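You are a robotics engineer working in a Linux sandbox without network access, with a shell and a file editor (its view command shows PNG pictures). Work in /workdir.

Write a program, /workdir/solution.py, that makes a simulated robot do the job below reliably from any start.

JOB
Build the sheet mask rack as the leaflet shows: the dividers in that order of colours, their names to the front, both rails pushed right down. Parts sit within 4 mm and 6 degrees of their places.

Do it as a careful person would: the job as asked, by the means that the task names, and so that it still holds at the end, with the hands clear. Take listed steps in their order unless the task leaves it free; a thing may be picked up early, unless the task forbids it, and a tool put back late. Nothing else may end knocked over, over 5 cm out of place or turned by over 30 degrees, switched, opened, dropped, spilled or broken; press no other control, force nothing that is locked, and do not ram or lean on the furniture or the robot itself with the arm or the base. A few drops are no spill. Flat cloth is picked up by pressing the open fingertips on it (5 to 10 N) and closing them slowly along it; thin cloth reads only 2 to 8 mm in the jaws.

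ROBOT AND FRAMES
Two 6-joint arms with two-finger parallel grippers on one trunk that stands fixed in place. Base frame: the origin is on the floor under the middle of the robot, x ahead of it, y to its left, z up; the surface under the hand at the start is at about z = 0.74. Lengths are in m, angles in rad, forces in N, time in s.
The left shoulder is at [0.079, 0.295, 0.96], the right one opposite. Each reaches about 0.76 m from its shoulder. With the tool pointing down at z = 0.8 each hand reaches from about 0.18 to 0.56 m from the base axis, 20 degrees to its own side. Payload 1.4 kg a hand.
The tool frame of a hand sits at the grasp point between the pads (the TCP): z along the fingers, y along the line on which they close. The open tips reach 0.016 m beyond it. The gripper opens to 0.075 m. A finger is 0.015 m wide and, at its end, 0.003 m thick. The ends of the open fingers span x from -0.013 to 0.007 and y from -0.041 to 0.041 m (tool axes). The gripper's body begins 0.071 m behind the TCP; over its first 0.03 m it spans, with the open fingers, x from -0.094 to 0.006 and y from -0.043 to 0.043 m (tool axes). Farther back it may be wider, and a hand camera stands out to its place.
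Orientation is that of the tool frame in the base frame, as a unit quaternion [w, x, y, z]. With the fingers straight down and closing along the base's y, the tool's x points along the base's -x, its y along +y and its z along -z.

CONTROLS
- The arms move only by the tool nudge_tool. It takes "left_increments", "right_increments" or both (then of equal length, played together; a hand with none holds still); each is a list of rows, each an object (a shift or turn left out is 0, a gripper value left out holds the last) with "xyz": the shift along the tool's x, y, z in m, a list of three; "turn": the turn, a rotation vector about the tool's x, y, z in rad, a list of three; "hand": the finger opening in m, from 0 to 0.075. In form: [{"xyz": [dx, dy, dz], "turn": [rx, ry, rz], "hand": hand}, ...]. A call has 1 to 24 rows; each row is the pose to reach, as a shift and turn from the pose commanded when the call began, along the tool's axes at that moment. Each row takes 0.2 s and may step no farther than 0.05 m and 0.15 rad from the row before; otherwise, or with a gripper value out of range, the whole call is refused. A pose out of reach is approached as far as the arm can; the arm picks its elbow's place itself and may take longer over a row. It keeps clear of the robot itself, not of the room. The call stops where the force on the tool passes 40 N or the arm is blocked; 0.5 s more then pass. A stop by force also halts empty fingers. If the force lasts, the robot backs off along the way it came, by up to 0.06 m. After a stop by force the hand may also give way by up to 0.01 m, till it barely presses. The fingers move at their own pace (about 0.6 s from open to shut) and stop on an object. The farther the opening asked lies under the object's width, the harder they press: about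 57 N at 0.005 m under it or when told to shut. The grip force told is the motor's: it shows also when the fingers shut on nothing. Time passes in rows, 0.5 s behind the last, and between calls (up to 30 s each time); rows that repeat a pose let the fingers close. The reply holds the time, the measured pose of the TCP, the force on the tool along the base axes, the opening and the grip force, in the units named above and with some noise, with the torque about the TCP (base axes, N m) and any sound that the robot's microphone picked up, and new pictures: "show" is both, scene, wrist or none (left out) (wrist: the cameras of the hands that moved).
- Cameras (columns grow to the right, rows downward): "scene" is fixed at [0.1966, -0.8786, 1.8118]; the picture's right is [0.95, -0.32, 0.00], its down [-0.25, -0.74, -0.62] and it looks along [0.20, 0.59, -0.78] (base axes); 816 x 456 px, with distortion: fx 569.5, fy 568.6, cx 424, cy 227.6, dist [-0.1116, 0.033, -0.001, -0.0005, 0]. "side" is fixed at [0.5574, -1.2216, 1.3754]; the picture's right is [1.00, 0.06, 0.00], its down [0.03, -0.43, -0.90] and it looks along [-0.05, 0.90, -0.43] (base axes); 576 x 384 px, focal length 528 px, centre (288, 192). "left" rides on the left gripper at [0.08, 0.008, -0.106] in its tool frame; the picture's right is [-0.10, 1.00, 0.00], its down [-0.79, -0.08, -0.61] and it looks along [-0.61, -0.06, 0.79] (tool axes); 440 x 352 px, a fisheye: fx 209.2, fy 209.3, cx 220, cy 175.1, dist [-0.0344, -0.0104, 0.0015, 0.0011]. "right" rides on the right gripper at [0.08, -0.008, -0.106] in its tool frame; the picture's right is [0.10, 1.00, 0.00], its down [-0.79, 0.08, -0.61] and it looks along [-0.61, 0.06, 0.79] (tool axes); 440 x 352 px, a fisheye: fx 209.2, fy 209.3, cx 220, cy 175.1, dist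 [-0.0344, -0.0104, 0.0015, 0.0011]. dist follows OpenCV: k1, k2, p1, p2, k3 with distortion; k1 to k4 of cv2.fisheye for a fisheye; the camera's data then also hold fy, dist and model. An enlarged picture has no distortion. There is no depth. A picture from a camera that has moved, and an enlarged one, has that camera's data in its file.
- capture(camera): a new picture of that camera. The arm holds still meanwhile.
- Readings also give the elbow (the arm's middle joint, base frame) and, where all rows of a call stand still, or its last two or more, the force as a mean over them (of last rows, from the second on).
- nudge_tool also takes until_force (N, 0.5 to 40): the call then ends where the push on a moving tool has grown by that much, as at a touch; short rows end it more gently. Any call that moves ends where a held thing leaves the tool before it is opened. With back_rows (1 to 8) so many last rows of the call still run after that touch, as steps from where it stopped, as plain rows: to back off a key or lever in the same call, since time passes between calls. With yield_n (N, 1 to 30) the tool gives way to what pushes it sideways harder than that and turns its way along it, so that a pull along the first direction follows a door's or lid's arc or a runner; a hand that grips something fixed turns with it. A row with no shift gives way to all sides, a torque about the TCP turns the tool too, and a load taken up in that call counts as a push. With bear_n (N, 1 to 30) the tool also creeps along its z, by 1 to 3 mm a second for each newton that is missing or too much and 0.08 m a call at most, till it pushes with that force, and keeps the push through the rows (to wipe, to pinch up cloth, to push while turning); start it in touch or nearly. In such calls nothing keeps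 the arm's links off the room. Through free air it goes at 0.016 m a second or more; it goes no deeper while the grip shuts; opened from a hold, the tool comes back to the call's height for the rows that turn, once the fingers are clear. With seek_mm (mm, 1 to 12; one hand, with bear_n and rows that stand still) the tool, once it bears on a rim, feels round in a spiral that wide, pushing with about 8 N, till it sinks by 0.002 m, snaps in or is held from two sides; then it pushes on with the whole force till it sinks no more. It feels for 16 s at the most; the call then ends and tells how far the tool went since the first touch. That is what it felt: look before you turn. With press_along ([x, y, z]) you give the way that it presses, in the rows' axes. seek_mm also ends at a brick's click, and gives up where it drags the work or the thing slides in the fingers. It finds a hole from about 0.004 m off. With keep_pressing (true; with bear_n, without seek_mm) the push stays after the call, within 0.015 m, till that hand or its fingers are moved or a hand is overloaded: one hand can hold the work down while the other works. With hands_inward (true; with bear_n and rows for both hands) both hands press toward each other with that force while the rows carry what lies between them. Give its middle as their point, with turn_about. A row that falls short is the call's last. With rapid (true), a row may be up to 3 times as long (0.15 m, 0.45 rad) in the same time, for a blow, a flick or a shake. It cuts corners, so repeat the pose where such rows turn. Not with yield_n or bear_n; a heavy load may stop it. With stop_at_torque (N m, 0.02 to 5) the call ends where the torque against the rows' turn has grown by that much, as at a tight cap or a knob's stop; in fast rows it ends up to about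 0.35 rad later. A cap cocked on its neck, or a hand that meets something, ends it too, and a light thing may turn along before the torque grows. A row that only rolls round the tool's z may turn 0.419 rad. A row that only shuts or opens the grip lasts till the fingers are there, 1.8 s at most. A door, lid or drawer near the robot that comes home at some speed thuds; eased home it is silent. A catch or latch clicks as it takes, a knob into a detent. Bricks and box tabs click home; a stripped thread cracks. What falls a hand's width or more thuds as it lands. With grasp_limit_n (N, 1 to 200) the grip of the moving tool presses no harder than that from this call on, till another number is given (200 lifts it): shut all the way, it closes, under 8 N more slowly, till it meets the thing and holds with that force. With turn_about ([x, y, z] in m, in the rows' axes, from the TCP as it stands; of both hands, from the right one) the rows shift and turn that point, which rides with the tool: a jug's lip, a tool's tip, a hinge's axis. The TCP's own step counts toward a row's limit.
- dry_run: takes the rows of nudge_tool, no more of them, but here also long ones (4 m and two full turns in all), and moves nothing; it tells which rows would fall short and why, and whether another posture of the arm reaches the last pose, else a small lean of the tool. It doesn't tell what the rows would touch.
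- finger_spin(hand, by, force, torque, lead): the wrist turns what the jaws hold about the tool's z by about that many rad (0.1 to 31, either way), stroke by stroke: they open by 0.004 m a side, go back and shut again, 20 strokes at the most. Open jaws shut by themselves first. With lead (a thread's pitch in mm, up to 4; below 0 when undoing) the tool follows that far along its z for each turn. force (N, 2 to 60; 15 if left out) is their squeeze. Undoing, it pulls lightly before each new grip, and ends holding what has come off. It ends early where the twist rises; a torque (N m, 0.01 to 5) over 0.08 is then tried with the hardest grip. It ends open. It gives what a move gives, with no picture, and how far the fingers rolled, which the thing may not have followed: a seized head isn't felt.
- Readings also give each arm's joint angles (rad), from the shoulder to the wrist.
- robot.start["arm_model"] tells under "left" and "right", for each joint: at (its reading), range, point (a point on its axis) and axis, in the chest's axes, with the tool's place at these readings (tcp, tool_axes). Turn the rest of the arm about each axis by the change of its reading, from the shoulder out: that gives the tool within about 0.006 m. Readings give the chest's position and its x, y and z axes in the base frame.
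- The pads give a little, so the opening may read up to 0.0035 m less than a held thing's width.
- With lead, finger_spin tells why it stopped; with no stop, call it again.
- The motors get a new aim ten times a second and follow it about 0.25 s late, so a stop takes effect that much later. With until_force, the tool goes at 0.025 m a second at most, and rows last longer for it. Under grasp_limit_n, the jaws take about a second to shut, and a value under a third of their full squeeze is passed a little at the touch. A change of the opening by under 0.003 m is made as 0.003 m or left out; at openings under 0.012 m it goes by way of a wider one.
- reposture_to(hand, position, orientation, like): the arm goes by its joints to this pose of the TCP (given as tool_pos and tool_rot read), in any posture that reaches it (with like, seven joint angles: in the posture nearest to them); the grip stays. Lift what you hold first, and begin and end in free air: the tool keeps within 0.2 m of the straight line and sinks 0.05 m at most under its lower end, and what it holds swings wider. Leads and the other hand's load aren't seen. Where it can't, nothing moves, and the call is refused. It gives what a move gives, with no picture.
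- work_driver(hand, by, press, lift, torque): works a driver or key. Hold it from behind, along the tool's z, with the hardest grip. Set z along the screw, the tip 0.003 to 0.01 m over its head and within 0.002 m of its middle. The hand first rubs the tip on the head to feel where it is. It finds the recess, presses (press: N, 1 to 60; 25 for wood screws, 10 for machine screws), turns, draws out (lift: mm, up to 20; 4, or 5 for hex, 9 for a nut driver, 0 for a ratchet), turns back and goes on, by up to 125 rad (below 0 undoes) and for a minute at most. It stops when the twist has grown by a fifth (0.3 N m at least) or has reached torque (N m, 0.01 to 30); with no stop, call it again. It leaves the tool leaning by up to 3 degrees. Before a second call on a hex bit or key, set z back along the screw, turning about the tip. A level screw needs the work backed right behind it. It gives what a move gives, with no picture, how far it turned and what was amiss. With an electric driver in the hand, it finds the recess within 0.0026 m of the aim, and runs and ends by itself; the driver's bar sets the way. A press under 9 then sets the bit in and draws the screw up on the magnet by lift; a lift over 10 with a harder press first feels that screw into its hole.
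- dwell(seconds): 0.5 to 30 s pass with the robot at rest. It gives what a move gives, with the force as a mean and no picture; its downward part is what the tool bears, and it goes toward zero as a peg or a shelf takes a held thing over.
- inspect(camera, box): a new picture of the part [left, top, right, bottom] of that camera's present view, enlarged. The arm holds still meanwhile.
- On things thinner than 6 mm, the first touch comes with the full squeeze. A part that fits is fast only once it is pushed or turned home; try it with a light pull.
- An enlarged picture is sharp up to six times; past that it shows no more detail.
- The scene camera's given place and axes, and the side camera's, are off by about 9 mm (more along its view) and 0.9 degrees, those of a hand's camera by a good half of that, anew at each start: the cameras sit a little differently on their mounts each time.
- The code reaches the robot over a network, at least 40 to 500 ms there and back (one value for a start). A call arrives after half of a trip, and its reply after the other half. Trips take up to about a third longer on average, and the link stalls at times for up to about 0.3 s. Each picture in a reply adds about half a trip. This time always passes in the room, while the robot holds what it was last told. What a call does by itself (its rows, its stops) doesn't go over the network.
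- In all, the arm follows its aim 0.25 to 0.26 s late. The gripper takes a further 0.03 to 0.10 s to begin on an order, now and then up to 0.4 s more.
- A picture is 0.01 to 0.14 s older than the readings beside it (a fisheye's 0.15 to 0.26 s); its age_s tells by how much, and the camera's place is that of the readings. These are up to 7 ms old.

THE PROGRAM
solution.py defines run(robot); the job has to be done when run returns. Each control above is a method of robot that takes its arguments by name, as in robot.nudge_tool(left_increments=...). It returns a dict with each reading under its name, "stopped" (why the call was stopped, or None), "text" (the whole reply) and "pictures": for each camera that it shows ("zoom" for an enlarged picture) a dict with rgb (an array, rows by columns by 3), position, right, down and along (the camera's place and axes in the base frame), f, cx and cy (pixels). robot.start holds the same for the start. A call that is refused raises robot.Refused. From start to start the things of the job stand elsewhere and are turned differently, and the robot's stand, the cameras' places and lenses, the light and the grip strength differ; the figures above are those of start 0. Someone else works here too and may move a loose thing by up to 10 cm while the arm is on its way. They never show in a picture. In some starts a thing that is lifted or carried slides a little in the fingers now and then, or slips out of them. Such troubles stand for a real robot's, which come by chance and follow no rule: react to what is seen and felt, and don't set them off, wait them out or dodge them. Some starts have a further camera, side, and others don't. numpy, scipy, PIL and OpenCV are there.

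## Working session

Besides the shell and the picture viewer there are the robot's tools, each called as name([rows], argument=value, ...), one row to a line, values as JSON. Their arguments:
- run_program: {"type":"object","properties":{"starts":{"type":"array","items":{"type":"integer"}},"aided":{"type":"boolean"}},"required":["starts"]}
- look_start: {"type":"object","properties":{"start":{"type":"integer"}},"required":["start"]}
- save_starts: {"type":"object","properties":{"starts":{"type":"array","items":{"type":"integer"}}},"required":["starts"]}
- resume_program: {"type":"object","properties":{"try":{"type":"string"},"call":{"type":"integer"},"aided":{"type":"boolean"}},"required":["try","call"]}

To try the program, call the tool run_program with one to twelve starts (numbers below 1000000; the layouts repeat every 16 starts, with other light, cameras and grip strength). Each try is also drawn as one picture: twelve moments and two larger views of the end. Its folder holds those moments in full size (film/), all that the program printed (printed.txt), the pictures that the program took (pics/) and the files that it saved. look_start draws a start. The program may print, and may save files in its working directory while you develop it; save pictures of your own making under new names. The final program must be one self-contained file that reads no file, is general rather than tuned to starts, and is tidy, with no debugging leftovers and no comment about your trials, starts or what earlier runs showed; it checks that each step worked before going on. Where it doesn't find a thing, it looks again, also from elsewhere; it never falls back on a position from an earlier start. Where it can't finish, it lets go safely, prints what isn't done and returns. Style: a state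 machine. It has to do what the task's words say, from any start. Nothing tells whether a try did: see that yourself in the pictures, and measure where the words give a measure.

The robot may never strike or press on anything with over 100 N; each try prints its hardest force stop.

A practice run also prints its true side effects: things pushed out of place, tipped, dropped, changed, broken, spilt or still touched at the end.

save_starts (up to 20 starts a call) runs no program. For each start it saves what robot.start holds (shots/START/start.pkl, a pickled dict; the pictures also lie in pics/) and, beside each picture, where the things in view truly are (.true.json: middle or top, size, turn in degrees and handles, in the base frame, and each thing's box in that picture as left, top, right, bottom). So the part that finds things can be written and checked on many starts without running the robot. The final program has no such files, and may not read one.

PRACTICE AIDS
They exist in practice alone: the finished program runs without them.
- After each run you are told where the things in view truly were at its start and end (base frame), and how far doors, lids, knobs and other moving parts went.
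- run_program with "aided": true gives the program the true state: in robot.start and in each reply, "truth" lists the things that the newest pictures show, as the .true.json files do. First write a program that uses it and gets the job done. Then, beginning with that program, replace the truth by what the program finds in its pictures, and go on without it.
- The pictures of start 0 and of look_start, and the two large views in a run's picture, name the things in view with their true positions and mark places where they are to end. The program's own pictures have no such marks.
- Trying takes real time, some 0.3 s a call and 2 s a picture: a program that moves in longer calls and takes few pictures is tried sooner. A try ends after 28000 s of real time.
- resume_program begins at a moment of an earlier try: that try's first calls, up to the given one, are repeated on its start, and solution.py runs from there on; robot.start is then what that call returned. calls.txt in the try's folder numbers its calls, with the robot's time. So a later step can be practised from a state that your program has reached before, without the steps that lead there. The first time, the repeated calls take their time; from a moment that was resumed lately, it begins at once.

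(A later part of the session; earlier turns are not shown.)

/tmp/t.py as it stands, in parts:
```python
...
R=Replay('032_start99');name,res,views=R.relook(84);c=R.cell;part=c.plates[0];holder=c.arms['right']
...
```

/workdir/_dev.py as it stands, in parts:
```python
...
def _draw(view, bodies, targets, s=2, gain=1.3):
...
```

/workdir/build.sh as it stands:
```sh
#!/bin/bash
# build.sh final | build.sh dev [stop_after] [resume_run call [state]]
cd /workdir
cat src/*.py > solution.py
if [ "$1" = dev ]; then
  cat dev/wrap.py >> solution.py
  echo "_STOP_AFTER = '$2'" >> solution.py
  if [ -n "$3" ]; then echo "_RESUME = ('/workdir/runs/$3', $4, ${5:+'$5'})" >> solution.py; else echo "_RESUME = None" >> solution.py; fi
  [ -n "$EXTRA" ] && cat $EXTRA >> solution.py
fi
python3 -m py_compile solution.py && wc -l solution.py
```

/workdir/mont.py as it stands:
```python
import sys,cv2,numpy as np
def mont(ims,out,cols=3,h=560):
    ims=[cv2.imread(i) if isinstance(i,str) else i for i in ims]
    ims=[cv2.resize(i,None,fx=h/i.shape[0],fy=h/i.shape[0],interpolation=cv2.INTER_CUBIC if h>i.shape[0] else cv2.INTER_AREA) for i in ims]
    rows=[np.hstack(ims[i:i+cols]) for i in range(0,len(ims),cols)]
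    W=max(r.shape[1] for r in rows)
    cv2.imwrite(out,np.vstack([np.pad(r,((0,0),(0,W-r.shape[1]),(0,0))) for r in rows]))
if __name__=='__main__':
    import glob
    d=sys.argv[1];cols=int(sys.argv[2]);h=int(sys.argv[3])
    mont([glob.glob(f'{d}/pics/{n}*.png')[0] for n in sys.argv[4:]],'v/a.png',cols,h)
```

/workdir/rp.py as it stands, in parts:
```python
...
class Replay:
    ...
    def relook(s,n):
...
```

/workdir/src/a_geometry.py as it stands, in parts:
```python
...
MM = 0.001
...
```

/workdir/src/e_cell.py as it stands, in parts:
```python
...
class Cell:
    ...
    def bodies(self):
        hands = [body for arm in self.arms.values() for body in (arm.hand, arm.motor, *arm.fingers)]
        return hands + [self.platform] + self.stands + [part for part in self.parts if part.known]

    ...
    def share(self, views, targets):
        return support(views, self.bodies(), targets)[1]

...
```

View /workdir/v/a.png

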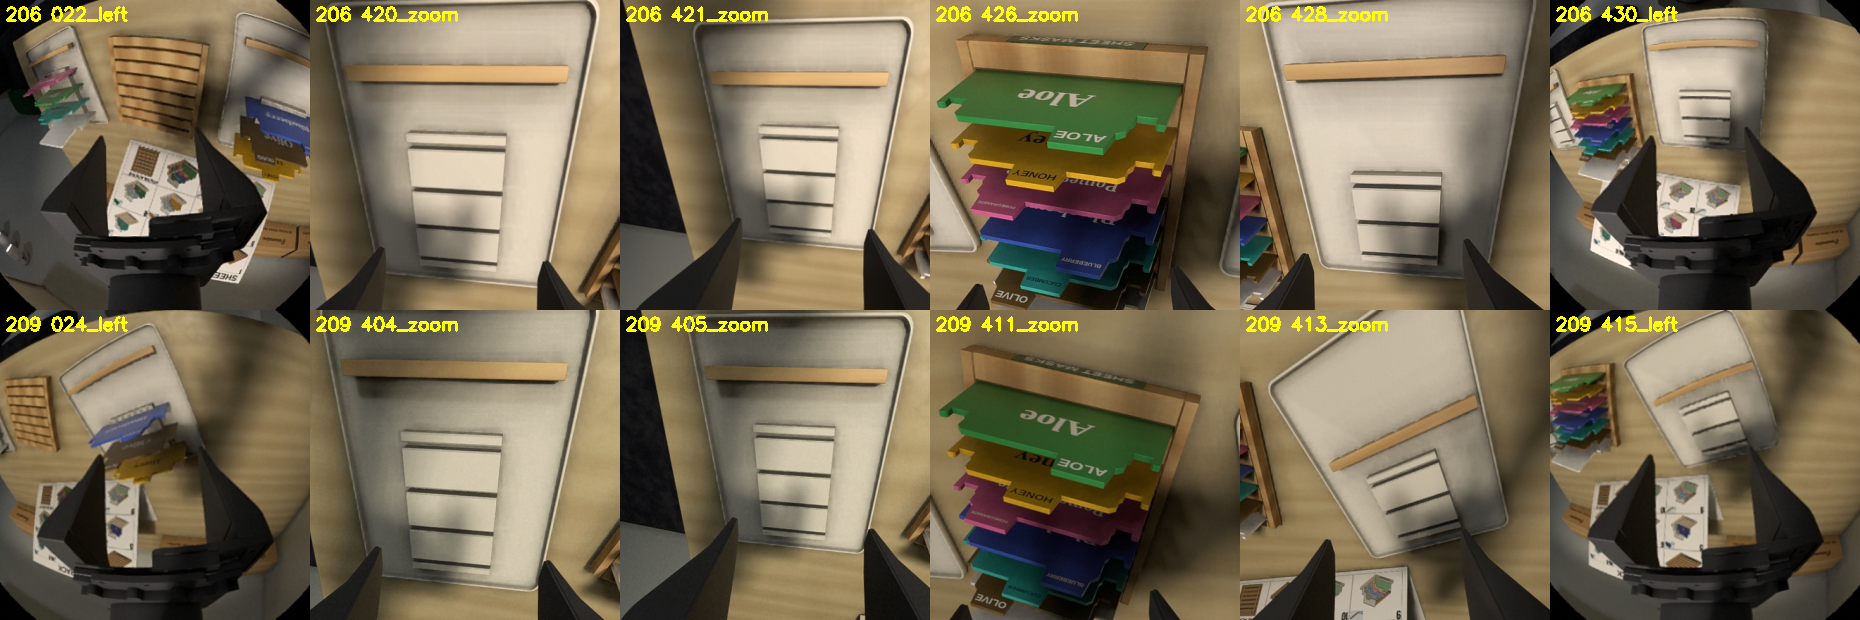

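```bash
cd /workdir; ./build.sh dev
```

```text
2654 solution.py
```

run_program(starts=[120,121,122,123,124,125,126,127,128,129,130,131], aided=true)

```text
start 120: the program ran to its end; ended at 969 s after 451 calls; force stops 0; side effects: none; picture: runs/043_start120/film.png
truly, at the start (base frame, m): grooved base middle [0.504, -0.107, 0.751], turned -90.0 degrees; back plate middle [0.564, -0.347, 0.811], turned -94.0 degrees; olive divider middle [0.525, 0.227, 0.801], turned -78.0 degrees; cucumber divider middle [0.514, -0.344, 0.801], turned -94.0 degrees; blueberry divider middle [0.481, 0.217, 0.801], turned -78.0 degrees; pomegranate divider middle [0.426, -0.338, 0.795], turned -94.0 degrees; honey divider middle [0.571, 0.236, 0.795], turned -78.0 degrees; aloe divider middle [0.471, -0.341, 0.795], turned -94.0 degrees; notched rail middle [0.378, 0.196, 0.755], turned 12.0 degrees; notched rail middle [0.364, -0.334, 0.755], turned -4.0 degrees; right file tray middle [0.456, -0.34, 0.75], turned -94.0 degrees; left file tray middle [0.468, 0.215, 0.75], turned -78.0 degrees
truly, at the end (base frame, m): grooved base middle [0.504, -0.107, 0.751], turned -90.0 degrees; back plate middle [0.587, -0.107, 0.814], turned -90.0 degrees; olive divider middle [0.56, -0.107, 0.804], turned -90.0 degrees; cucumber divider middle [0.532, -0.107, 0.804], turned -90.0 degrees; blueberry divider middle [0.503, -0.107, 0.804], turned -90.0 degrees; pomegranate divider middle [0.475, -0.107, 0.798], turned -90.0 degrees; honey divider middle [0.447, -0.107, 0.798], turned -90.0 degrees; aloe divider middle [0.419, -0.107, 0.798], turned -90.0 degrees; notched rail middle [0.504, -0.041, 0.809], turned 90.0 degrees; notched rail middle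 [0.503, -0.174, 0.809], turned -90.0 degrees; right file tray middle [0.437, -0.338, 0.75], turned -94.0 degrees; left file tray middle [0.468, 0.215, 0.75], turned -78.0 degrees
The rack is built.

start 121: the program ran to its end; ended at 1114 s after 481 calls; force stops 0; side effects: none; picture: runs/043_start121/film.png
truly, at the start (base frame, m): grooved base middle [0.464, -0.137, 0.751], turned -87.0 degrees; back plate middle [0.577, -0.409, 0.811], turned -90.0 degrees; olive divider middle [0.535, 0.17, 0.801], turned -83.0 degrees; cucumber divider middle [0.527, -0.409, 0.801], turned -90.0 degrees; blueberry divider middle [0.49, 0.164, 0.801], turned -83.0 degrees; pomegranate divider middle [0.439, -0.409, 0.795], turned -90.0 degrees; honey divider middle [0.582, 0.176, 0.795], turned -83.0 degrees; aloe divider middle [0.484, -0.409, 0.795], turned -90.0 degrees; notched rail middle [0.386, 0.15, 0.755], turned 7.0 degrees; notched rail middle [0.377, -0.408, 0.755], turned 0.0 degrees; left file tray middle [0.478, 0.162, 0.75], turned -83.0 degrees; right file tray middle [0.469, -0.409, 0.75], turned -90.0 degrees
truly, at the end (base frame, m): grooved base middle [0.464, -0.137, 0.751], turned -87.0 degrees; back plate middle [0.548, -0.133, 0.814], turned -87.0 degrees; olive divider middle [0.52, -0.134, 0.804], turned -87.0 degrees; cucumber divider middle [0.492, -0.136, 0.804], turned -87.0 degrees; blueberry divider middle [0.464, -0.138, 0.804], turned -87.0 degrees; pomegranate divider middle [0.436, -0.139, 0.798], turned -87.0 degrees; honey divider middle [0.408, -0.141, 0.798], turned -87.0 degrees; aloe divider middle [0.38, -0.142, 0.798], turned -87.0 degrees; notched rail middle [0.46, -0.071, 0.809], turned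 93.0 degrees; notched rail middle [0.468, -0.204, 0.809], turned 93.0 degrees; right file tray middle [0.443, -0.409, 0.75], turned -90.0 degrees; left file tray middle [0.477, 0.162, 0.75], turned -83.0 degrees
The rack is built.

start 122: the program ran to its end; ended at 1017 s after 469 calls; force stops 0; side effects: none; picture: runs/043_start122/film.png
truly, at the start (base frame, m): grooved base middle [0.431, -0.175, 0.751], turned -93.0 degrees; back plate middle [0.537, -0.47, 0.811], turned -100.0 degrees; olive divider middle [0.474, 0.194, 0.801], turned -83.0 degrees; cucumber divider middle [0.487, -0.461, 0.801], turned -100.0 degrees; blueberry divider middle [0.429, 0.189, 0.801], turned -83.0 degrees; pomegranate divider middle [0.401, -0.446, 0.795], turned -100.0 degrees; honey divider middle [0.521, 0.2, 0.795], turned -83.0 degrees; aloe divider middle [0.445, -0.454, 0.795], turned -100.0 degrees; notched rail middle [0.325, 0.176, 0.755], turned 7.0 degrees; notched rail middle [0.34, -0.435, 0.755], turned -10.0 degrees; left file tray middle [0.416, 0.187, 0.75], turned -83.0 degrees; right file tray middle [0.43, -0.451, 0.75], turned -100.0 degrees
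truly, at the end (base frame, m): grooved base middle [0.431, -0.175, 0.751], turned -93.0 degrees; back plate middle [0.515, -0.179, 0.814], turned -93.0 degrees; olive divider middle [0.487, -0.178, 0.804], turned -93.0 degrees; cucumber divider middle [0.459, -0.177, 0.804], turned -93.0 degrees; blueberry divider middle [0.431, -0.175, 0.804], turned -93.0 degrees; pomegranate divider middle [0.403, -0.174, 0.798], turned -93.0 degrees; honey divider middle [0.375, -0.173, 0.798], turned -93.0 degrees; aloe divider middle [0.347, -0.171, 0.798], turned -93.0 degrees; notched rail middle [0.435, -0.109, 0.809], turned 87.0 degrees; notched rail middle [0.428, -0.242, 0.809], turned 87.0 degrees; right file tray middle [0.43, -0.451, 0.75], turned -100.0 degrees; left file tray middle [0.418, 0.187, 0.75], turned -83.0 degrees
      19 locate FAIL Ltray 40.3/9.8 [l 127 0.85]
pick: the right arm does not reach the back plate this way
The rack is built.

start 123: the program ran to its end; ended at 1175 s after 476 calls; force stops 0; side effects: none; picture: runs/043_start123/film.png
truly, at the start (base frame, m): grooved base middle [0.435, -0.164, 0.751], turned -92.0 degrees; back plate middle [0.539, -0.393, 0.811], turned -86.0 degrees; olive divider middle [0.476, 0.178, 0.801], turned -80.0 degrees; cucumber divider middle [0.488, -0.396, 0.801], turned -86.0 degrees; blueberry divider middle [0.432, 0.17, 0.801], turned -80.0 degrees; pomegranate divider middle [0.401, -0.402, 0.795], turned -86.0 degrees; honey divider middle [0.523, 0.186, 0.795], turned -80.0 degrees; aloe divider middle [0.446, -0.399, 0.795], turned -86.0 degrees; notched rail middle [0.329, 0.152, 0.755], turned 10.0 degrees; notched rail middle [0.339, -0.406, 0.755], turned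 4.0 degrees; left file tray middle [0.419, 0.168, 0.75], turned -80.0 degrees; right file tray middle [0.431, -0.4, 0.75], turned -86.0 degrees
truly, at the end (base frame, m): grooved base middle [0.435, -0.164, 0.751], turned -92.0 degrees; back plate middle [0.519, -0.167, 0.814], turned -92.0 degrees; olive divider middle [0.491, -0.166, 0.804], turned -92.0 degrees; cucumber divider middle [0.463, -0.164, 0.804], turned -92.0 degrees; blueberry divider middle [0.435, -0.163, 0.804], turned -92.0 degrees; pomegranate divider middle [0.407, -0.162, 0.798], turned -92.0 degrees; honey divider middle [0.379, -0.161, 0.798], turned -92.0 degrees; aloe divider middle [0.351, -0.16, 0.798], turned -92.0 degrees; notched rail middle [0.438, -0.097, 0.809], turned 88.0 degrees; notched rail middle [0.432, -0.229, 0.809], turned 88.0 degrees; right file tray middle [0.431, -0.4, 0.75], turned -86.0 degrees; left file tray middle [0.42, 0.168, 0.75], turned -80.0 degrees
truly, parts that move: pink gift box right lid wing turns from 90 (shut) to 0 (open) degrees: 0 at the start, 0 to 0 on the way, 0 at the end; pink gift box right back ear turns from 90 (shut) to 0 (open) degrees: 0 at the start, 0 to 0 on the way, 0 at the end; pink gift box right side turns from 90 (shut) to 0 (open) degrees: 0 at the start, 0 to 0 on the way, 0 at the end
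pick: the right rail is not where it was
The rack is built.

start 124: the program ran to its end; ended at 1055 s after 475 calls; force stops 0; side effects: none; picture: runs/043_start124/film.png
truly, at the start (base frame, m): grooved base middle [0.483, -0.173, 0.751], turned -82.0 degrees; back plate middle [0.587, -0.437, 0.811], turned -88.0 degrees; olive divider middle [0.51, 0.11, 0.801], turned -87.0 degrees; cucumber divider middle [0.536, -0.438, 0.801], turned -88.0 degrees; blueberry divider middle [0.465, 0.108, 0.801], turned -87.0 degrees; pomegranate divider middle [0.449, -0.441, 0.795], turned -88.0 degrees; honey divider middle [0.557, 0.112, 0.795], turned -87.0 degrees; aloe divider middle [0.494, -0.44, 0.795], turned -88.0 degrees; notched rail middle [0.361, 0.103, 0.755], turned 3.0 degrees; notched rail middle [0.387, -0.444, 0.755], turned 2.0 degrees; left file tray middle [0.453, 0.107, 0.75], turned -87.0 degrees; right file tray middle [0.479, -0.44, 0.75], turned -88.0 degrees
truly, at the end (base frame, m): grooved base middle [0.456, -0.178, 0.751], turned -82.0 degrees; back plate middle [0.539, -0.165, 0.814], turned -82.0 degrees; olive divider middle [0.511, -0.169, 0.804], turned -82.0 degrees; cucumber divider middle [0.483, -0.173, 0.804], turned -82.0 degrees; blueberry divider middle [0.456, -0.178, 0.804], turned -82.0 degrees; pomegranate divider middle [0.428, -0.182, 0.798], turned -82.0 degrees; honey divider middle [0.4, -0.186, 0.798], turned -82.0 degrees; aloe divider middle [0.372, -0.19, 0.798], turned -82.0 degrees; notched rail middle [0.446, -0.112, 0.809], turned -81.0 degrees; notched rail middle [0.465, -0.244, 0.809], turned 99.0 degrees; right file tray middle [0.479, -0.44, 0.75], turned -88.0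 degrees; left file tray middle [0.454, 0.107, 0.75], turned -87.0 degrees
The rack is built.

start 125: the program ran to its end; ended at 1175 s after 528 calls; force stops 0; side effects: none; picture: runs/043_start125/film.png
truly, at the start (base frame, m): grooved base middle [0.344, -0.16, 0.751], turned -86.0 degrees; back plate middle [0.445, -0.418, 0.811], turned -97.0 degrees; olive divider middle [0.39, 0.177, 0.801], turned -92.0 degrees; cucumber divider middle [0.395, -0.412, 0.801], turned -97.0 degrees; blueberry divider middle [0.345, 0.179, 0.801], turned -92.0 degrees; pomegranate divider middle [0.308, -0.401, 0.795], turned -97.0 degrees; honey divider middle [0.437, 0.176, 0.795], turned -92.0 degrees; aloe divider middle [0.353, -0.407, 0.795], turned -97.0 degrees; notched rail middle [0.241, 0.183, 0.755], turned -2.0 degrees; notched rail middle [0.246, -0.394, 0.755], turned -7.0 degrees; left file tray middle [0.333, 0.18, 0.75], turned -92.0 degrees; right file tray middle [0.338, -0.405, 0.75], turned -97.0 degrees; rack leaflet middle [0.629, -0.162, 0.873], turned -97.0 degrees
truly, at the end (base frame, m): grooved base middle [0.344, -0.16, 0.751], turned -86.0 degrees; back plate middle [0.427, -0.154, 0.814], turned -86.0 degrees; olive divider middle [0.399, -0.156, 0.804], turned -86.0 degrees; cucumber divider middle [0.371, -0.158, 0.804], turned -86.0 degrees; blueberry divider middle [0.343, -0.16, 0.804], turned -86.0 degrees; pomegranate divider middle [0.315, -0.161, 0.798], turned -86.0 degrees; honey divider middle [0.288, -0.163, 0.798], turned -86.0 degrees; aloe divider middle [0.26, -0.165, 0.798], turned -86.0 degrees; notched rail middle [0.339, -0.093, 0.809], turned -86.0 degrees; notched rail middle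 [0.348, -0.226, 0.809], turned 94.0 degrees; right file tray middle [0.338, -0.405, 0.75], turned -97.0 degrees; left file tray middle [0.333, 0.18, 0.75], turned -92.0 degrees; rack leaflet middle [0.629, -0.162, 0.873], turned -97.0 degrees
      13 locate FAIL Rtray 9.6/0.2 [r 153 0.81]
      28 locate FAIL Ltray 92.3/4.9 [l 92 0.97]
      55 find_loose FAIL at [309.14 196.78 744.  ] up [ 0.05 -0.    1.  ] [l 122 0.17]
      77 find_loose FAIL at [309.96 191.1  744.  ] up [0. 0. 1.] [l 132 0.20]
      97 find_loose FAIL at [ 302.66 -402.45  744.  ] up [0. 0. 1.] [r 57 0.23]
   call 439 STOP stopped in row 5 (right hand): the held thing left the tool; the commanded pose   
pick: the right rail has slipped out
The rack is built.

start 126: the program ran to its end; ended at 1014 s after 478 calls; force stops 0; side effects: none; picture: runs/043_start126/film.png
truly, at the start (base frame, m): grooved base middle [0.488, -0.116, 0.751], turned -97.0 degrees; back plate middle [0.584, -0.378, 0.811], turned -85.0 degrees; olive divider middle [0.534, 0.131, 0.801], turned -93.0 degrees; cucumber divider middle [0.534, -0.383, 0.801], turned -85.0 degrees; blueberry divider middle [0.489, 0.134, 0.801], turned -93.0 degrees; pomegranate divider middle [0.446, -0.391, 0.795], turned -85.0 degrees; honey divider middle [0.581, 0.129, 0.795], turned -93.0 degrees; aloe divider middle [0.491, -0.387, 0.795], turned -85.0 degrees; notched rail middle [0.384, 0.14, 0.755], turned -3.0 degrees; notched rail middle [0.385, -0.397, 0.755], turned 5.0 degrees; left file tray middle [0.476, 0.134, 0.75], turned -93.0 degrees; right file tray middle [0.476, -0.388, 0.75], turned -85.0 degrees
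truly, at the end (base frame, m): grooved base middle [0.488, -0.116, 0.751], turned -97.0 degrees; back plate middle [0.572, -0.125, 0.814], turned -97.0 degrees; olive divider middle [0.544, -0.122, 0.804], turned -97.0 degrees; cucumber divider middle [0.516, -0.119, 0.804], turned -97.0 degrees; blueberry divider middle [0.488, -0.115, 0.804], turned -97.0 degrees; pomegranate divider middle [0.46, -0.112, 0.798], turned -97.0 degrees; honey divider middle [0.432, -0.109, 0.798], turned -97.0 degrees; aloe divider middle [0.405, -0.105, 0.798], turned -97.0 degrees; notched rail middle [0.496, -0.049, 0.809], turned 83.0 degrees; notched rail middle [0.481, -0.181, 0.809], turned 83.0 degrees; right file tray middle [0.454, -0.393, 0.75], turned -85.0 degrees; left file tray middle [0.447, 0.134, 0.75], turned -93.0 degrees
truly, parts that move: pink gift box right front ear turns from 90 (shut) to 0 (open) degrees: -0 at the start, -0 to -0 on the way, -0 at the end; pink gift box right side turns from 90 (shut) to 0 (open) degrees: 0 at the start, 0 to 0 on the way, 0 at the end; pink gift box inner wall turns from 90 (shut) to 0 (open) degrees: -0 at the start, -0 to -0 on the way, -0 at the end; pink gift box right lid wing turns from 90 (shut) to 0 (open) degrees: 0 at the start, 0 to 0 on the way, 0 at the end; pink gift box right back ear turns from 90 (shut) to 0 (open) degrees: 0 at the start, 0 to 0 on the way, 0 at the end
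The rack is built.

start 127: the program ran to its end; ended at 1004 s after 476 calls; force stops 0; side effects: none; picture: runs/043_start127/film.png
truly, at the start (base frame, m): grooved base middle [0.477, -0.165, 0.751], turned -98.0 degrees; back plate middle [0.582, -0.406, 0.811], turned -92.0 degrees; olive divider middle [0.522, 0.133, 0.801], turned -87.0 degrees; cucumber divider middle [0.531, -0.405, 0.801], turned -92.0 degrees; blueberry divider middle [0.477, 0.131, 0.801], turned -87.0 degrees; pomegranate divider middle [0.443, -0.402, 0.795], turned -92.0 degrees; honey divider middle [0.569, 0.136, 0.795], turned -87.0 degrees; aloe divider middle [0.488, -0.403, 0.795], turned -92.0 degrees; notched rail middle [0.373, 0.125, 0.755], turned 3.0 degrees; notched rail middle [0.381, -0.401, 0.755], turned -2.0 degrees; left file tray middle [0.464, 0.13, 0.75], turned -87.0 degrees; right file tray middle [0.473, -0.403, 0.75], turned -92.0 degrees
truly, at the end (base frame, m): grooved base middle [0.477, -0.166, 0.751], turned -98.0 degrees; back plate middle [0.56, -0.176, 0.814], turned -98.0 degrees; olive divider middle [0.533, -0.173, 0.804], turned -98.0 degrees; cucumber divider middle [0.505, -0.169, 0.804], turned -98.0 degrees; blueberry divider middle [0.477, -0.166, 0.804], turned -98.0 degrees; pomegranate divider middle [0.449, -0.162, 0.798], turned -98.0 degrees; honey divider middle [0.421, -0.159, 0.798], turned -98.0 degrees; aloe divider middle [0.394, -0.155, 0.798], turned -97.0 degrees; notched rail middle [0.486, -0.099, 0.809], turned -97.0 degrees; notched rail middle [0.468, -0.232, 0.809], turned 83.0 degrees; right file tray middle [0.447, -0.401, 0.75], turned -91.0 degrees; left file tray middle [0.464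, 0.13, 0.75], turned -87.0 degrees
The rack is built.

start 128: the program ran to its end; ended at 988 s after 430 calls; force stops 0; side effects: none; picture: runs/043_start128/film.png
truly, at the start (base frame, m): grooved base middle [0.45, -0.15, 0.751], turned -90.0 degrees; back plate middle [0.546, -0.382, 0.811], turned -90.0 degrees; olive divider middle [0.491, 0.122, 0.801], turned -90.0 degrees; cucumber divider middle [0.496, -0.382, 0.801], turned -90.0 degrees; blueberry divider middle [0.446, 0.122, 0.801], turned -90.0 degrees; pomegranate divider middle [0.408, -0.381, 0.795], turned -90.0 degrees; honey divider middle [0.538, 0.122, 0.795], turned -90.0 degrees; aloe divider middle [0.453, -0.382, 0.795], turned -90.0 degrees; notched rail middle [0.341, 0.122, 0.755], turned 0.0 degrees; notched rail middle [0.346, -0.381, 0.755], turned 0.0 degrees; left file tray middle [0.433, 0.122, 0.75], turned -90.0 degrees; right file tray middle [0.438, -0.381, 0.75], turned -90.0 degrees
truly, at the end (base frame, m): grooved base middle [0.45, -0.15, 0.751], turned -90.0 degrees; back plate middle [0.535, -0.15, 0.814], turned -90.0 degrees; olive divider middle [0.506, -0.15, 0.804], turned -90.0 degrees; cucumber divider middle [0.478, -0.15, 0.804], turned -90.0 degrees; blueberry divider middle [0.45, -0.15, 0.804], turned -90.0 degrees; pomegranate divider middle [0.422, -0.15, 0.798], turned -90.0 degrees; honey divider middle [0.394, -0.15, 0.798], turned -90.0 degrees; aloe divider middle [0.366, -0.15, 0.798], turned -90.0 degrees; notched rail middle [0.45, -0.083, 0.81], turned 90.0 degrees; notched rail middle [0.45, -0.217, 0.81], turned 90.0 degrees; right file tray middle [0.439, -0.381, 0.75], turned -90.0 degrees; left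 file tray middle [0.433, 0.122, 0.75], turned -90.0 degrees
The rack is built.

start 129: the program ran to its end; ended at 1268 s after 604 calls; force stops 0; side effects: none; picture: runs/043_start129/film.png
truly, at the start (base frame, m): grooved base middle [0.42, -0.173, 0.751], turned -102.0 degrees; back plate middle [0.532, -0.45, 0.811], turned -84.0 degrees; olive divider middle [0.488, 0.136, 0.801], turned -69.0 degrees; cucumber divider middle [0.481, -0.456, 0.801], turned -84.0 degrees; blueberry divider middle [0.446, 0.12, 0.801], turned -69.0 degrees; pomegranate divider middle [0.394, -0.466, 0.795], turned -84.0 degrees; honey divider middle [0.532, 0.153, 0.795], turned -69.0 degrees; aloe divider middle [0.439, -0.461, 0.795], turned -84.0 degrees; notched rail middle [0.348, 0.082, 0.755], turned 21.0 degrees; notched rail middle [0.333, -0.472, 0.755], turned 6.0 degrees; right file tray middle [0.424, -0.462, 0.75], turned -84.0 degrees; left file tray middle [0.434, 0.115, 0.75], turned -69.0 degrees
truly, at the end (base frame, m): grooved base middle [0.42, -0.174, 0.751], turned -101.0 degrees; back plate middle [0.502, -0.191, 0.814], turned -101.0 degrees; olive divider middle [0.475, -0.185, 0.804], turned -101.0 degrees; cucumber divider middle [0.447, -0.18, 0.804], turned -101.0 degrees; blueberry divider middle [0.42, -0.174, 0.804], turned -101.0 degrees; pomegranate divider middle [0.392, -0.169, 0.798], turned -101.0 degrees; honey divider middle [0.365, -0.163, 0.798], turned -101.0 degrees; aloe divider middle [0.337, -0.158, 0.798], turned -102.0 degrees; notched rail middle [0.433, -0.109, 0.809], turned -101.0 degrees; notched rail middle [0.407, -0.24, 0.809], turned 79.0 degrees; right file tray middle [0.424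, -0.462, 0.75], turned -84.0 degrees; left file tray middle [0.435, 0.115, 0.75], turned -69.0 degrees
      138 find_loose FAIL at [504.35 127.17 743.99] up [-0.09  0.    1.  ] [l 115 0.48]
      158 find_loose FAIL at [505.22 128.29 744.  ] up [-0.08  0.    1.  ] [l 104 0.40]
      178 find_loose FAIL at [504.07 127.48 744.  ] up [-0.08  0.    1.  ] [l 128 0.34]
      199 find_loose FAIL at [504.79 128.7  744.  ] up [-0.07 -0.    1.  ] [l 99 0.40]
      218 find_loose FAIL at [505.44 127.38 744.  ] up [-0.07 -0.    1.  ] [l 50 0.30]
      238 find_loose FAIL at [505.44 129.61 744.  ] up [-0.07  0.    1.  ] [l 65 0.30]
      257 find_loose FAIL at [505.88 130.02 744.  ] up [-0.07  0.    1.  ] [l 45 0.06]
The rack is built.

start 130: the program ran to its end; ended at 1073 s after 515 calls; force stops 0; side effects: none; picture: runs/043_start130/film.png
truly, at the start (base frame, m): grooved base middle [0.473, -0.174, 0.751], turned -91.0 degrees; back plate middle [0.587, -0.414, 0.811], turned -83.0 degrees; olive divider middle [0.506, 0.09, 0.801], turned -91.0 degrees; cucumber divider middle [0.536, -0.42, 0.801], turned -83.0 degrees; blueberry divider middle [0.461, 0.091, 0.801], turned -91.0 degrees; pomegranate divider middle [0.449, -0.43, 0.795], turned -83.0 degrees; honey divider middle [0.553, 0.089, 0.795], turned -91.0 degrees; aloe divider middle [0.494, -0.425, 0.795], turned -83.0 degrees; notched rail middle [0.356, 0.094, 0.755], turned -1.0 degrees; notched rail middle [0.388, -0.438, 0.755], turned 7.0 degrees; right file tray middle [0.479, -0.427, 0.75], turned -83.0 degrees; left file tray middle [0.448, 0.092, 0.75], turned -91.0 degrees
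truly, at the end (base frame, m): grooved base middle [0.437, -0.174, 0.751], turned -91.0 degrees; back plate middle [0.521, -0.175, 0.814], turned -91.0 degrees; olive divider middle [0.493, -0.175, 0.804], turned -91.0 degrees; cucumber divider middle [0.465, -0.174, 0.804], turned -91.0 degrees; blueberry divider middle [0.437, -0.173, 0.804], turned -91.0 degrees; pomegranate divider middle [0.409, -0.173, 0.798], turned -91.0 degrees; honey divider middle [0.381, -0.172, 0.798], turned -91.0 degrees; aloe divider middle [0.353, -0.171, 0.798], turned -92.0 degrees; notched rail middle [0.439, -0.107, 0.809], turned -91.0 degrees; notched rail middle [0.435, -0.239, 0.809], turned 89.0 degrees; right file tray middle [0.463, -0.43, 0.75], turned -83.0 degrees; left file tray middle [0.448, 0.092, 0.75], turned -91.0 degrees
truly, parts that move: pink gift box right back ear turns from 90 (shut) to 0 (open) degrees: 0 at the start, 0 to 0 on the way, 0 at the end; pink gift box right front ear turns from 90 (shut) to 0 (open) degrees: -0 at the start, -0 to -0 on the way, -0 at the end; pink gift box right side turns from 90 (shut) to 0 (open) degrees: 0 at the start, 0 to 0 on the way, 0 at the end; pink gift box right lid wing turns from 90 (shut) to 0 (open) degrees: 0 at the start, 0 to 0 on the way, 0 at the end
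      5 locate FAIL base 65.9/0.6 [r 507 0.23]
      429 find_loose FAIL at [354.7   94.28 744.29] up [ 0.02 -0.    1.  ] [l 28 0.01]
The rack is built.

start 131: the program ran to its end; ended at 1060 s after 415 calls; force stops 0; side effects: none; picture: runs/043_start131/film.png
truly, at the start (base frame, m): grooved base middle [0.425, -0.104, 0.751], turned -92.0 degrees; back plate middle [0.542, -0.375, 0.811], turned -100.0 degrees; olive divider middle [0.488, 0.223, 0.801], turned -93.0 degrees; cucumber divider middle [0.492, -0.366, 0.801], turned -100.0 degrees; blueberry divider middle [0.443, 0.225, 0.801], turned -93.0 degrees; pomegranate divider middle [0.406, -0.35, 0.795], turned -100.0 degrees; honey divider middle [0.536, 0.22, 0.795], turned -93.0 degrees; aloe divider middle [0.45, -0.358, 0.795], turned -100.0 degrees; notched rail middle [0.339, 0.231, 0.755], turned -3.0 degrees; notched rail middle [0.345, -0.339, 0.755], turned -10.0 degrees; left file tray middle [0.431, 0.226, 0.75], turned -93.0 degrees; right file tray middle [0.435, -0.355, 0.75], turned -100.0 degrees
truly, at the end (base frame, m): grooved base middle [0.425, -0.104, 0.751], turned -92.0 degrees; back plate middle [0.509, -0.108, 0.814], turned -92.0 degrees; olive divider middle [0.481, -0.107, 0.804], turned -92.0 degrees; cucumber divider middle [0.453, -0.106, 0.804], turned -92.0 degrees; blueberry divider middle [0.425, -0.105, 0.804], turned -92.0 degrees; pomegranate divider middle [0.397, -0.104, 0.798], turned -92.0 degrees; honey divider middle [0.369, -0.102, 0.798], turned -92.0 degrees; aloe divider middle [0.341, -0.101, 0.798], turned -92.0 degrees; notched rail middle [0.427, -0.039, 0.809], turned 88.0 degrees; notched rail middle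 [0.422, -0.172, 0.809], turned 88.0 degrees; right file tray middle [0.407, -0.349, 0.75], turned -100.0 degrees; left file tray middle [0.431, 0.226, 0.75], turned -93.0 degrees
pick: the right arm does not reach the back plate this way
The rack is built.
```

```bash
cd /workdir && ./build.sh final && cmp solution.py final_v1.py; grep -nE "take_stock|find_loose|SEARCH|locate|SURVEY|RECOVER" runs/043_start129/trace.txt | cut -c1-130 | head -40; echo; grep -nE "take_stock|find_loose|SEARCH|locate|SURVEY|RECOVER" runs/043_start125/trace.txt | cut -c1-130 | head -26;  echo; grep -nE "take_stock|find_loose|SEARCH|locate|SURVEY|RECOVER" runs/043_start130/trace.txt | cut -c1-130 | head -20; sed -n 1,40p rp.py
```

```text
2454 solution.py
1:  0 t0 cpu1 SURVEY   
3:      4 locate ok base 46.5/14.0 Rhand 2.2/4.4 [r 517 0.97]
4:      7 locate ok Rtray 70.7/3.6 Rhand 1.2/0.3 [r 161 0.93]
5:      8 take_stock - Rhand 0.3/0.1 [r 496 0.94]
6:      10 find_loose ok at [ 325.54 -474.56  744.04] up [ 0.01 -0.    1.  ] [r 100 0.98]
8:      15 locate ok Lhand 7.7/4.7 [l 549 0.97]
9:      18 locate ok Ltray 52.2/18.2 Lhand 3.2/1.2 [l 112 0.95]
10:      19 take_stock - Lhand 1.1/0.2 [l 326 0.95]
11:      21 find_loose ok at [356.81  85.88 743.94] up [-0.01  0.    1.  ] [l 99 0.98]
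55: 98 t195 cpu48 RECOVER olive divider left y+29 z67 h+1 l+30
56:104 t210 cpu48 SURVEY olive divider left y+29 z67 h+1 l+30
59:      110 take_stock - Rhand 1.1/0.1 [r 496 0.96]
62:      118 take_stock - Lhand 1.2/0.2 [l 284 0.91]
64:119 t242 cpu52 SEARCH olive divider left 
66:      138 find_loose FAIL at [504.35 127.17 743.99] up [-0.09  0.    1.  ] [l 115 0.48]
68:      141 take_stock - Lhand 0.9/0.2 [l 256 0.90]
69:      158 find_loose FAIL at [505.22 128.29 744.  ] up [-0.08  0.    1.  ] [l 104 0.40]
71:      178 find_loose FAIL at [504.07 127.48 744.  ] up [-0.08  0.    1.  ] [l 128 0.34]
73:      181 take_stock - Lhand 0.9/0.4 [l 266 0.86]
74:      199 find_loose FAIL at [504.79 128.7  744.  ] up [-0.07 -0.    1.  ] [l 99 0.40]
76:      218 find_loose FAIL at [505.44 127.38 744.  ] up [-0.07 -0.    1.  ] [l 50 0.30]
78:      221 take_stock - Lhand 2.4/0.8 [l 272 0.91]
79:      238 find_loose FAIL at [505.44 129.61 744.  ] up [-0.07  0.    1.  ] [l 65 0.30]
81:      257 find_loose FAIL at [505.88 130.02 744.  ] up [-0.07  0.    1.  ] [l 45 0.06]
83:      260 take_stock - Lhand 1.0/0.2 [l 256 0.89]

1:  0 t0 cpu1 SURVEY   
3:      4 locate FAIL base 76.9/1.4 [r 501 0.07]
4:      7 locate ok base 3.2/0.1 Rhand 2.4/4.1 [r 567 0.94]
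5:      10 locate FAIL Rtray 76.4/9.5 [r 95 0.76]
6:      13 locate FAIL Rtray 9.6/0.2 [r 153 0.81]
7:      16 locate ok Rtray 2.4/0.1 Rhand 9.2/0.6 [r 167 0.94]
8:      17 take_stock - Rhand 1.9/0.4 [r 443 0.82]
9:      19 find_loose ok at [ 245.55 -392.66  744.15] up [-0.01  0.    1.  ] [r 117 0.95]
11:      25 locate ok Lhand 17.3/2.5 [l 543 0.96]
12:      28 locate FAIL Ltray 92.3/4.9 [l 92 0.97]
13:      31 locate ok Ltray 5.7/0.0 Lhand 0.7/0.1 [l 184 0.99]
14:      32 take_stock - Lhand 1.8/0.4 [l 415 0.95]
15:      34 find_loose ok at [245.76 195.32 743.85] up [ 0.01 -0.    1.  ] [l 69 0.93]
17: 35 t71 cpu33 SEARCH back plate  
19:      55 find_loose FAIL at [309.14 196.78 744.  ] up [ 0.05 -0.    1.  ] [l 122 0.17]
21:      58 take_stock - Lhand 0.6/0.2 [l 300 0.93]
22:      77 find_loose FAIL at [309.96 191.1  744.  ] up [0. 0. 1.] [l 132 0.20]
24:      97 find_loose FAIL at [ 302.66 -402.45  744.  ] up [0. 0. 1.] [r 57 0.23]
26:      100 take_stock - Rhand 1.4/0.4 [r 410 0.93]
187:439 t943 cpu292 RECOVER right rail right y+20 z30 h+1 l+20
188:444 t957 cpu292 SURVEY right rail right y+20 z30 h+1 l+20
191:      450 take_stock - Rhand 0.3/0.1 [r 350 0.98]
192:      469 find_loose ok at [ 236.93 -386.84  743.91] up [ 0.01 -0.    1.  ] [r 48 0.94]
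195:      477 take_stock - Lhand 0.4/0.1 [l 323 0.98]

1:  0 t0 cpu1 SURVEY   
3:      5 locate FAIL base 65.9/0.6 [r 507 0.23]
4:      8 locate ok base 12.3/0.0 Rhand 3.8/4.3 [r 564 0.98]
5:      11 locate ok Rtray 64.4/8.5 Rhand 1.0/0.7 [r 125 0.94]
6:      12 take_stock - Rhand 3.6/0.8 [r 448 0.95]
7:      14 find_loose ok at [ 387.41 -435.89  744.08] up [ 0.02 -0.    1.  ] [r 100 0.94]
9:      19 locate ok Lhand 6.5/3.0 [l 530 0.94]
10:      22 locate ok Ltray 66.4/0.3 Lhand 6.7/0.7 [l 143 0.94]
11:      23 take_stock - Lhand 2.3/0.4 [l 356 0.98]
12:      25 find_loose ok at [350.18  97.85 743.9 ] up [0. 0. 1.] [l 64 0.95]
194:407 t836 cpu195 SEARCH right rail right 
196:      429 find_loose FAIL at [354.7   94.28 744.29] up [ 0.02 -0.    1.  ] [l 28 0.01]
198:      451 find_loose ok at [ 410.28 -430.67  743.96] up [ 0.01 -0.    1.  ] [r 118 0.98]
"""offline replay of looks. python3 rp.py RUN call... -> v/a.png with overlays of the re-run looks that contain those calls"""
import glob,sys,time,pickle,os
_s=''.join(open(f).read() for f in sorted(glob.glob('/workdir/src/*.py')))+open('/workdir/dev/wrap.py').read()
import os as _os;_t='/workdir/_dev.%d'%_os.getpid();open(_t,'w').write(_s+"\n_STOP_AFTER=''\n_RESUME=None\n");_os.replace(_t,'/workdir/_dev.py')
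import _dev
from _dev import *
from mont import mont
def rundir(r): return sorted(glob.glob(f'/workdir/runs/{r}*'))[0]
class Replay:
    class Refused(Exception): pass
    def __init__(s,run):
        s.dir=rundir(run);s.log=pickle.load(open(s.dir+'/log.pkl','rb'));s.start=s.log['start'];s.n=0
        for k in('left','right'): s.start['pictures'][k]['rgb']=np.zeros((352,440,3),np.uint8)
        s.job=Job(s);s.cell=s.job.cell
        keys=[(n,k) for n,(_,_,r) in sorted(s.log['calls'].items()) for k in sorted(r.get('pictures') or {})]
        files=sorted(glob.glob(s.dir+'/pics/*.png'),key=lambda f:(int(os.path.basename(f).split('_')[0]),f))
        s.files=dict(zip(keys,files[len(files)-len(keys):] if not os.path.exists(s.dir+'/log.bad') else [f for f in files if not os.path.basename(f).startswith('000_')]))
    def reply(s,n):
        name,kw,r=s.log['calls'][n];r=dict(r)
        if r.get('pictures'):
            r['pictures']={k:dict(p,rgb=cv2.imread(s.files[n,k])[:,:,::-1].copy()) for k,p in r['pictures'].items()}
        return r
    def __getattr__(s,name):
        def call(**kw):
            s.n+=1;assert s.log['calls'][s.n][0]==name,(s.n,name,s.log['calls'][s.n][0]);return s.reply(s.n)
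        return call
    def at(s,n,looks=None):
        """the last snapshot taken before call n"""
        c=[x for x in s.log['snaps'] if x[0]<n and (looks is None or x[1].startswith('cell.')==looks)][-1]
        _dev._restore(s.job,c[3]);s.n=c[0]
        for a in s.cell.arms.values():
            _,(end,),_=a.rods(a.pose[None])[-1];al=unit(transform(invert(a.pose),end)-a.kinematics.wrist)
            a.motor.local=from_axes(a.kinematics.wrist,al,np.cross(EZ,al),EZ)
        return c
    def relook(s,n):
        c=s.at(n,True);O=_dev._objects(s.job)
        dec=lambda v:[dec(x) for x in v] if isinstance(v,list) else O[v[1]] if isinstance(v,tuple) and v[0]=='@ref' else v
        a,k=c[2];views=[];view=s.cell.view
        def spy(*b,**c): views.append(view(*b,**c));return views[-1]
        s.cell.view=spy
```

```bash
cd /workdir && sed -n 50,56p runs/043_start129/trace.txt | cut -c1-160; sed -n 84,90p runs/043_start129/trace.txt | cut -c1-160; cat > t67.py <<'E'
"""python3 t67.py RUN:call ... : replays take_stock with its scores"""
import sys,rp
from rp import *
ims=[]
for arg in sys.argv[1:]:
    run,n=arg.split(':');R=Replay(run);c=R.cell;cs=c.colour_share;log=[]
    def spy(view,plate):
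        r=cs(view,plate);log.append('%s@%.0f c%.2f s%.2f'%(plate.colour[:4],plate.local[0,3]/MM,r,c.share([view],[plate])));return r
    c.colour_share=spy
    name,res,views=R.relook(int(n))
    print(arg,name,[l for l in log if float(l.split()[1][1:])>.08],'unknown:',[p.colour for p in c.plates if not p.known])
    T=[t for t in R.log['calls'][int(n)][2].get('truth') or [] if 'olive' in t['name'] or 'back pl' in t['name']];print('  ',[(t['name'],t['centre'],t['yaw']) for t in T])
    ims.append(cv2.resize(rp._dev._draw(views[-1],c.bodies(),[p for p in c.parts if p.known]+c.stands,1),(460,460),interpolation=cv2.INTER_AREA))
cv2.imwrite('v/a.png',np.hstack(ims))
E
python3 t67.py 043_start129:118 043_start129:141 043_start129:260 043_start125:17
```

```text
      92 look ok Ltray 1.0/0.1 Lhand 0.4/0.3 [l 302 0.94]
 97 t192 cpu46 CARRY olive divider left y+29 z67 h+1 l+30
 97 t192 cpu47 HAND_OVER olive divider left y+29 z67 h+1 l+30
   call 98 STOP stopped in row 4 (left hand): the held thing left the tool; the commanded pose i  
hand_over: the olive divider has slipped out
 98 t195 cpu48 RECOVER olive divider left y+29 z67 h+1 l+30
104 t210 cpu48 SURVEY olive divider left y+29 z67 h+1 l+30
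260 t425 cpu179 NEXT_PART olive divider left 
260 t425 cpu179 PLAN olive divider left 
260 t425 cpu181 PICK olive divider left y+45 z66 h+1 l+15
      264 look ok Ltray 0.8/0.6 Lhand 3.7/1.4 [l 438 0.89]
      266 look ok Ltray 1.9/0.2 Lhand 2.1/0.5 [l 397 0.85]
      268 look ok Ltray 0.5/0.1 Lhand 0.6/1.0 [l 352 0.81]
273 t454 cpu184 CARRY olive divider left y+45 z68 h+1 l+15
043_start129:118 cell.take_stock ['oliv@60 c0.67 s0.32', 'oliv@60 c0.65 s0.55'] unknown: ['olive']
   [('back plate', [0.506, -0.191, 0.814], -102.0), ('olive divider', [0.49, 0.152, 0.801], -69.0)]
043_start129:141 cell.take_stock ['oliv@60 c0.62 s0.40', 'oliv@61 c0.78 s0.52'] unknown: ['olive']
   [('back plate', [0.506, -0.191, 0.814], -102.0), ('olive divider', [0.49, 0.152, 0.801], -69.0)]
043_start129:260 cell.take_stock ['oliv@60 c0.79 s0.40', 'oliv@60 c0.80 s0.57'] unknown: []
   [('back plate', [0.506, -0.191, 0.814], -102.0), ('olive divider', [0.49, 0.152, 0.801], -69.0)]
043_start125:17 cell.take_stock ['whit@-30 c0.15 s0.26', 'whit@60 c0.22 s0.26', 'whit@105 c0.86 s0.23', 'whit@105 c0.89 s0.27', 'cucu@60 c0.76 s0.44', 'cucu@61 c0.77 s0.80', 'blue@105 c0.44 s0.15', 'blue@105 c0.43 s0.25', 'pome@-30 c0.79 s0.56', 'pome@-28 c0.78 s0.84', 'aloe@15 c0.91 s0.42', 'aloe@17 c0.83 s0.92'] unknown: ['white', 'olive', 'blueberry', 'honey']
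   [('back plate', [0.445, -0.418, 0.811], -97.0), ('olive divider', [0.39, 0.177, 0.801], -92.0)]
```

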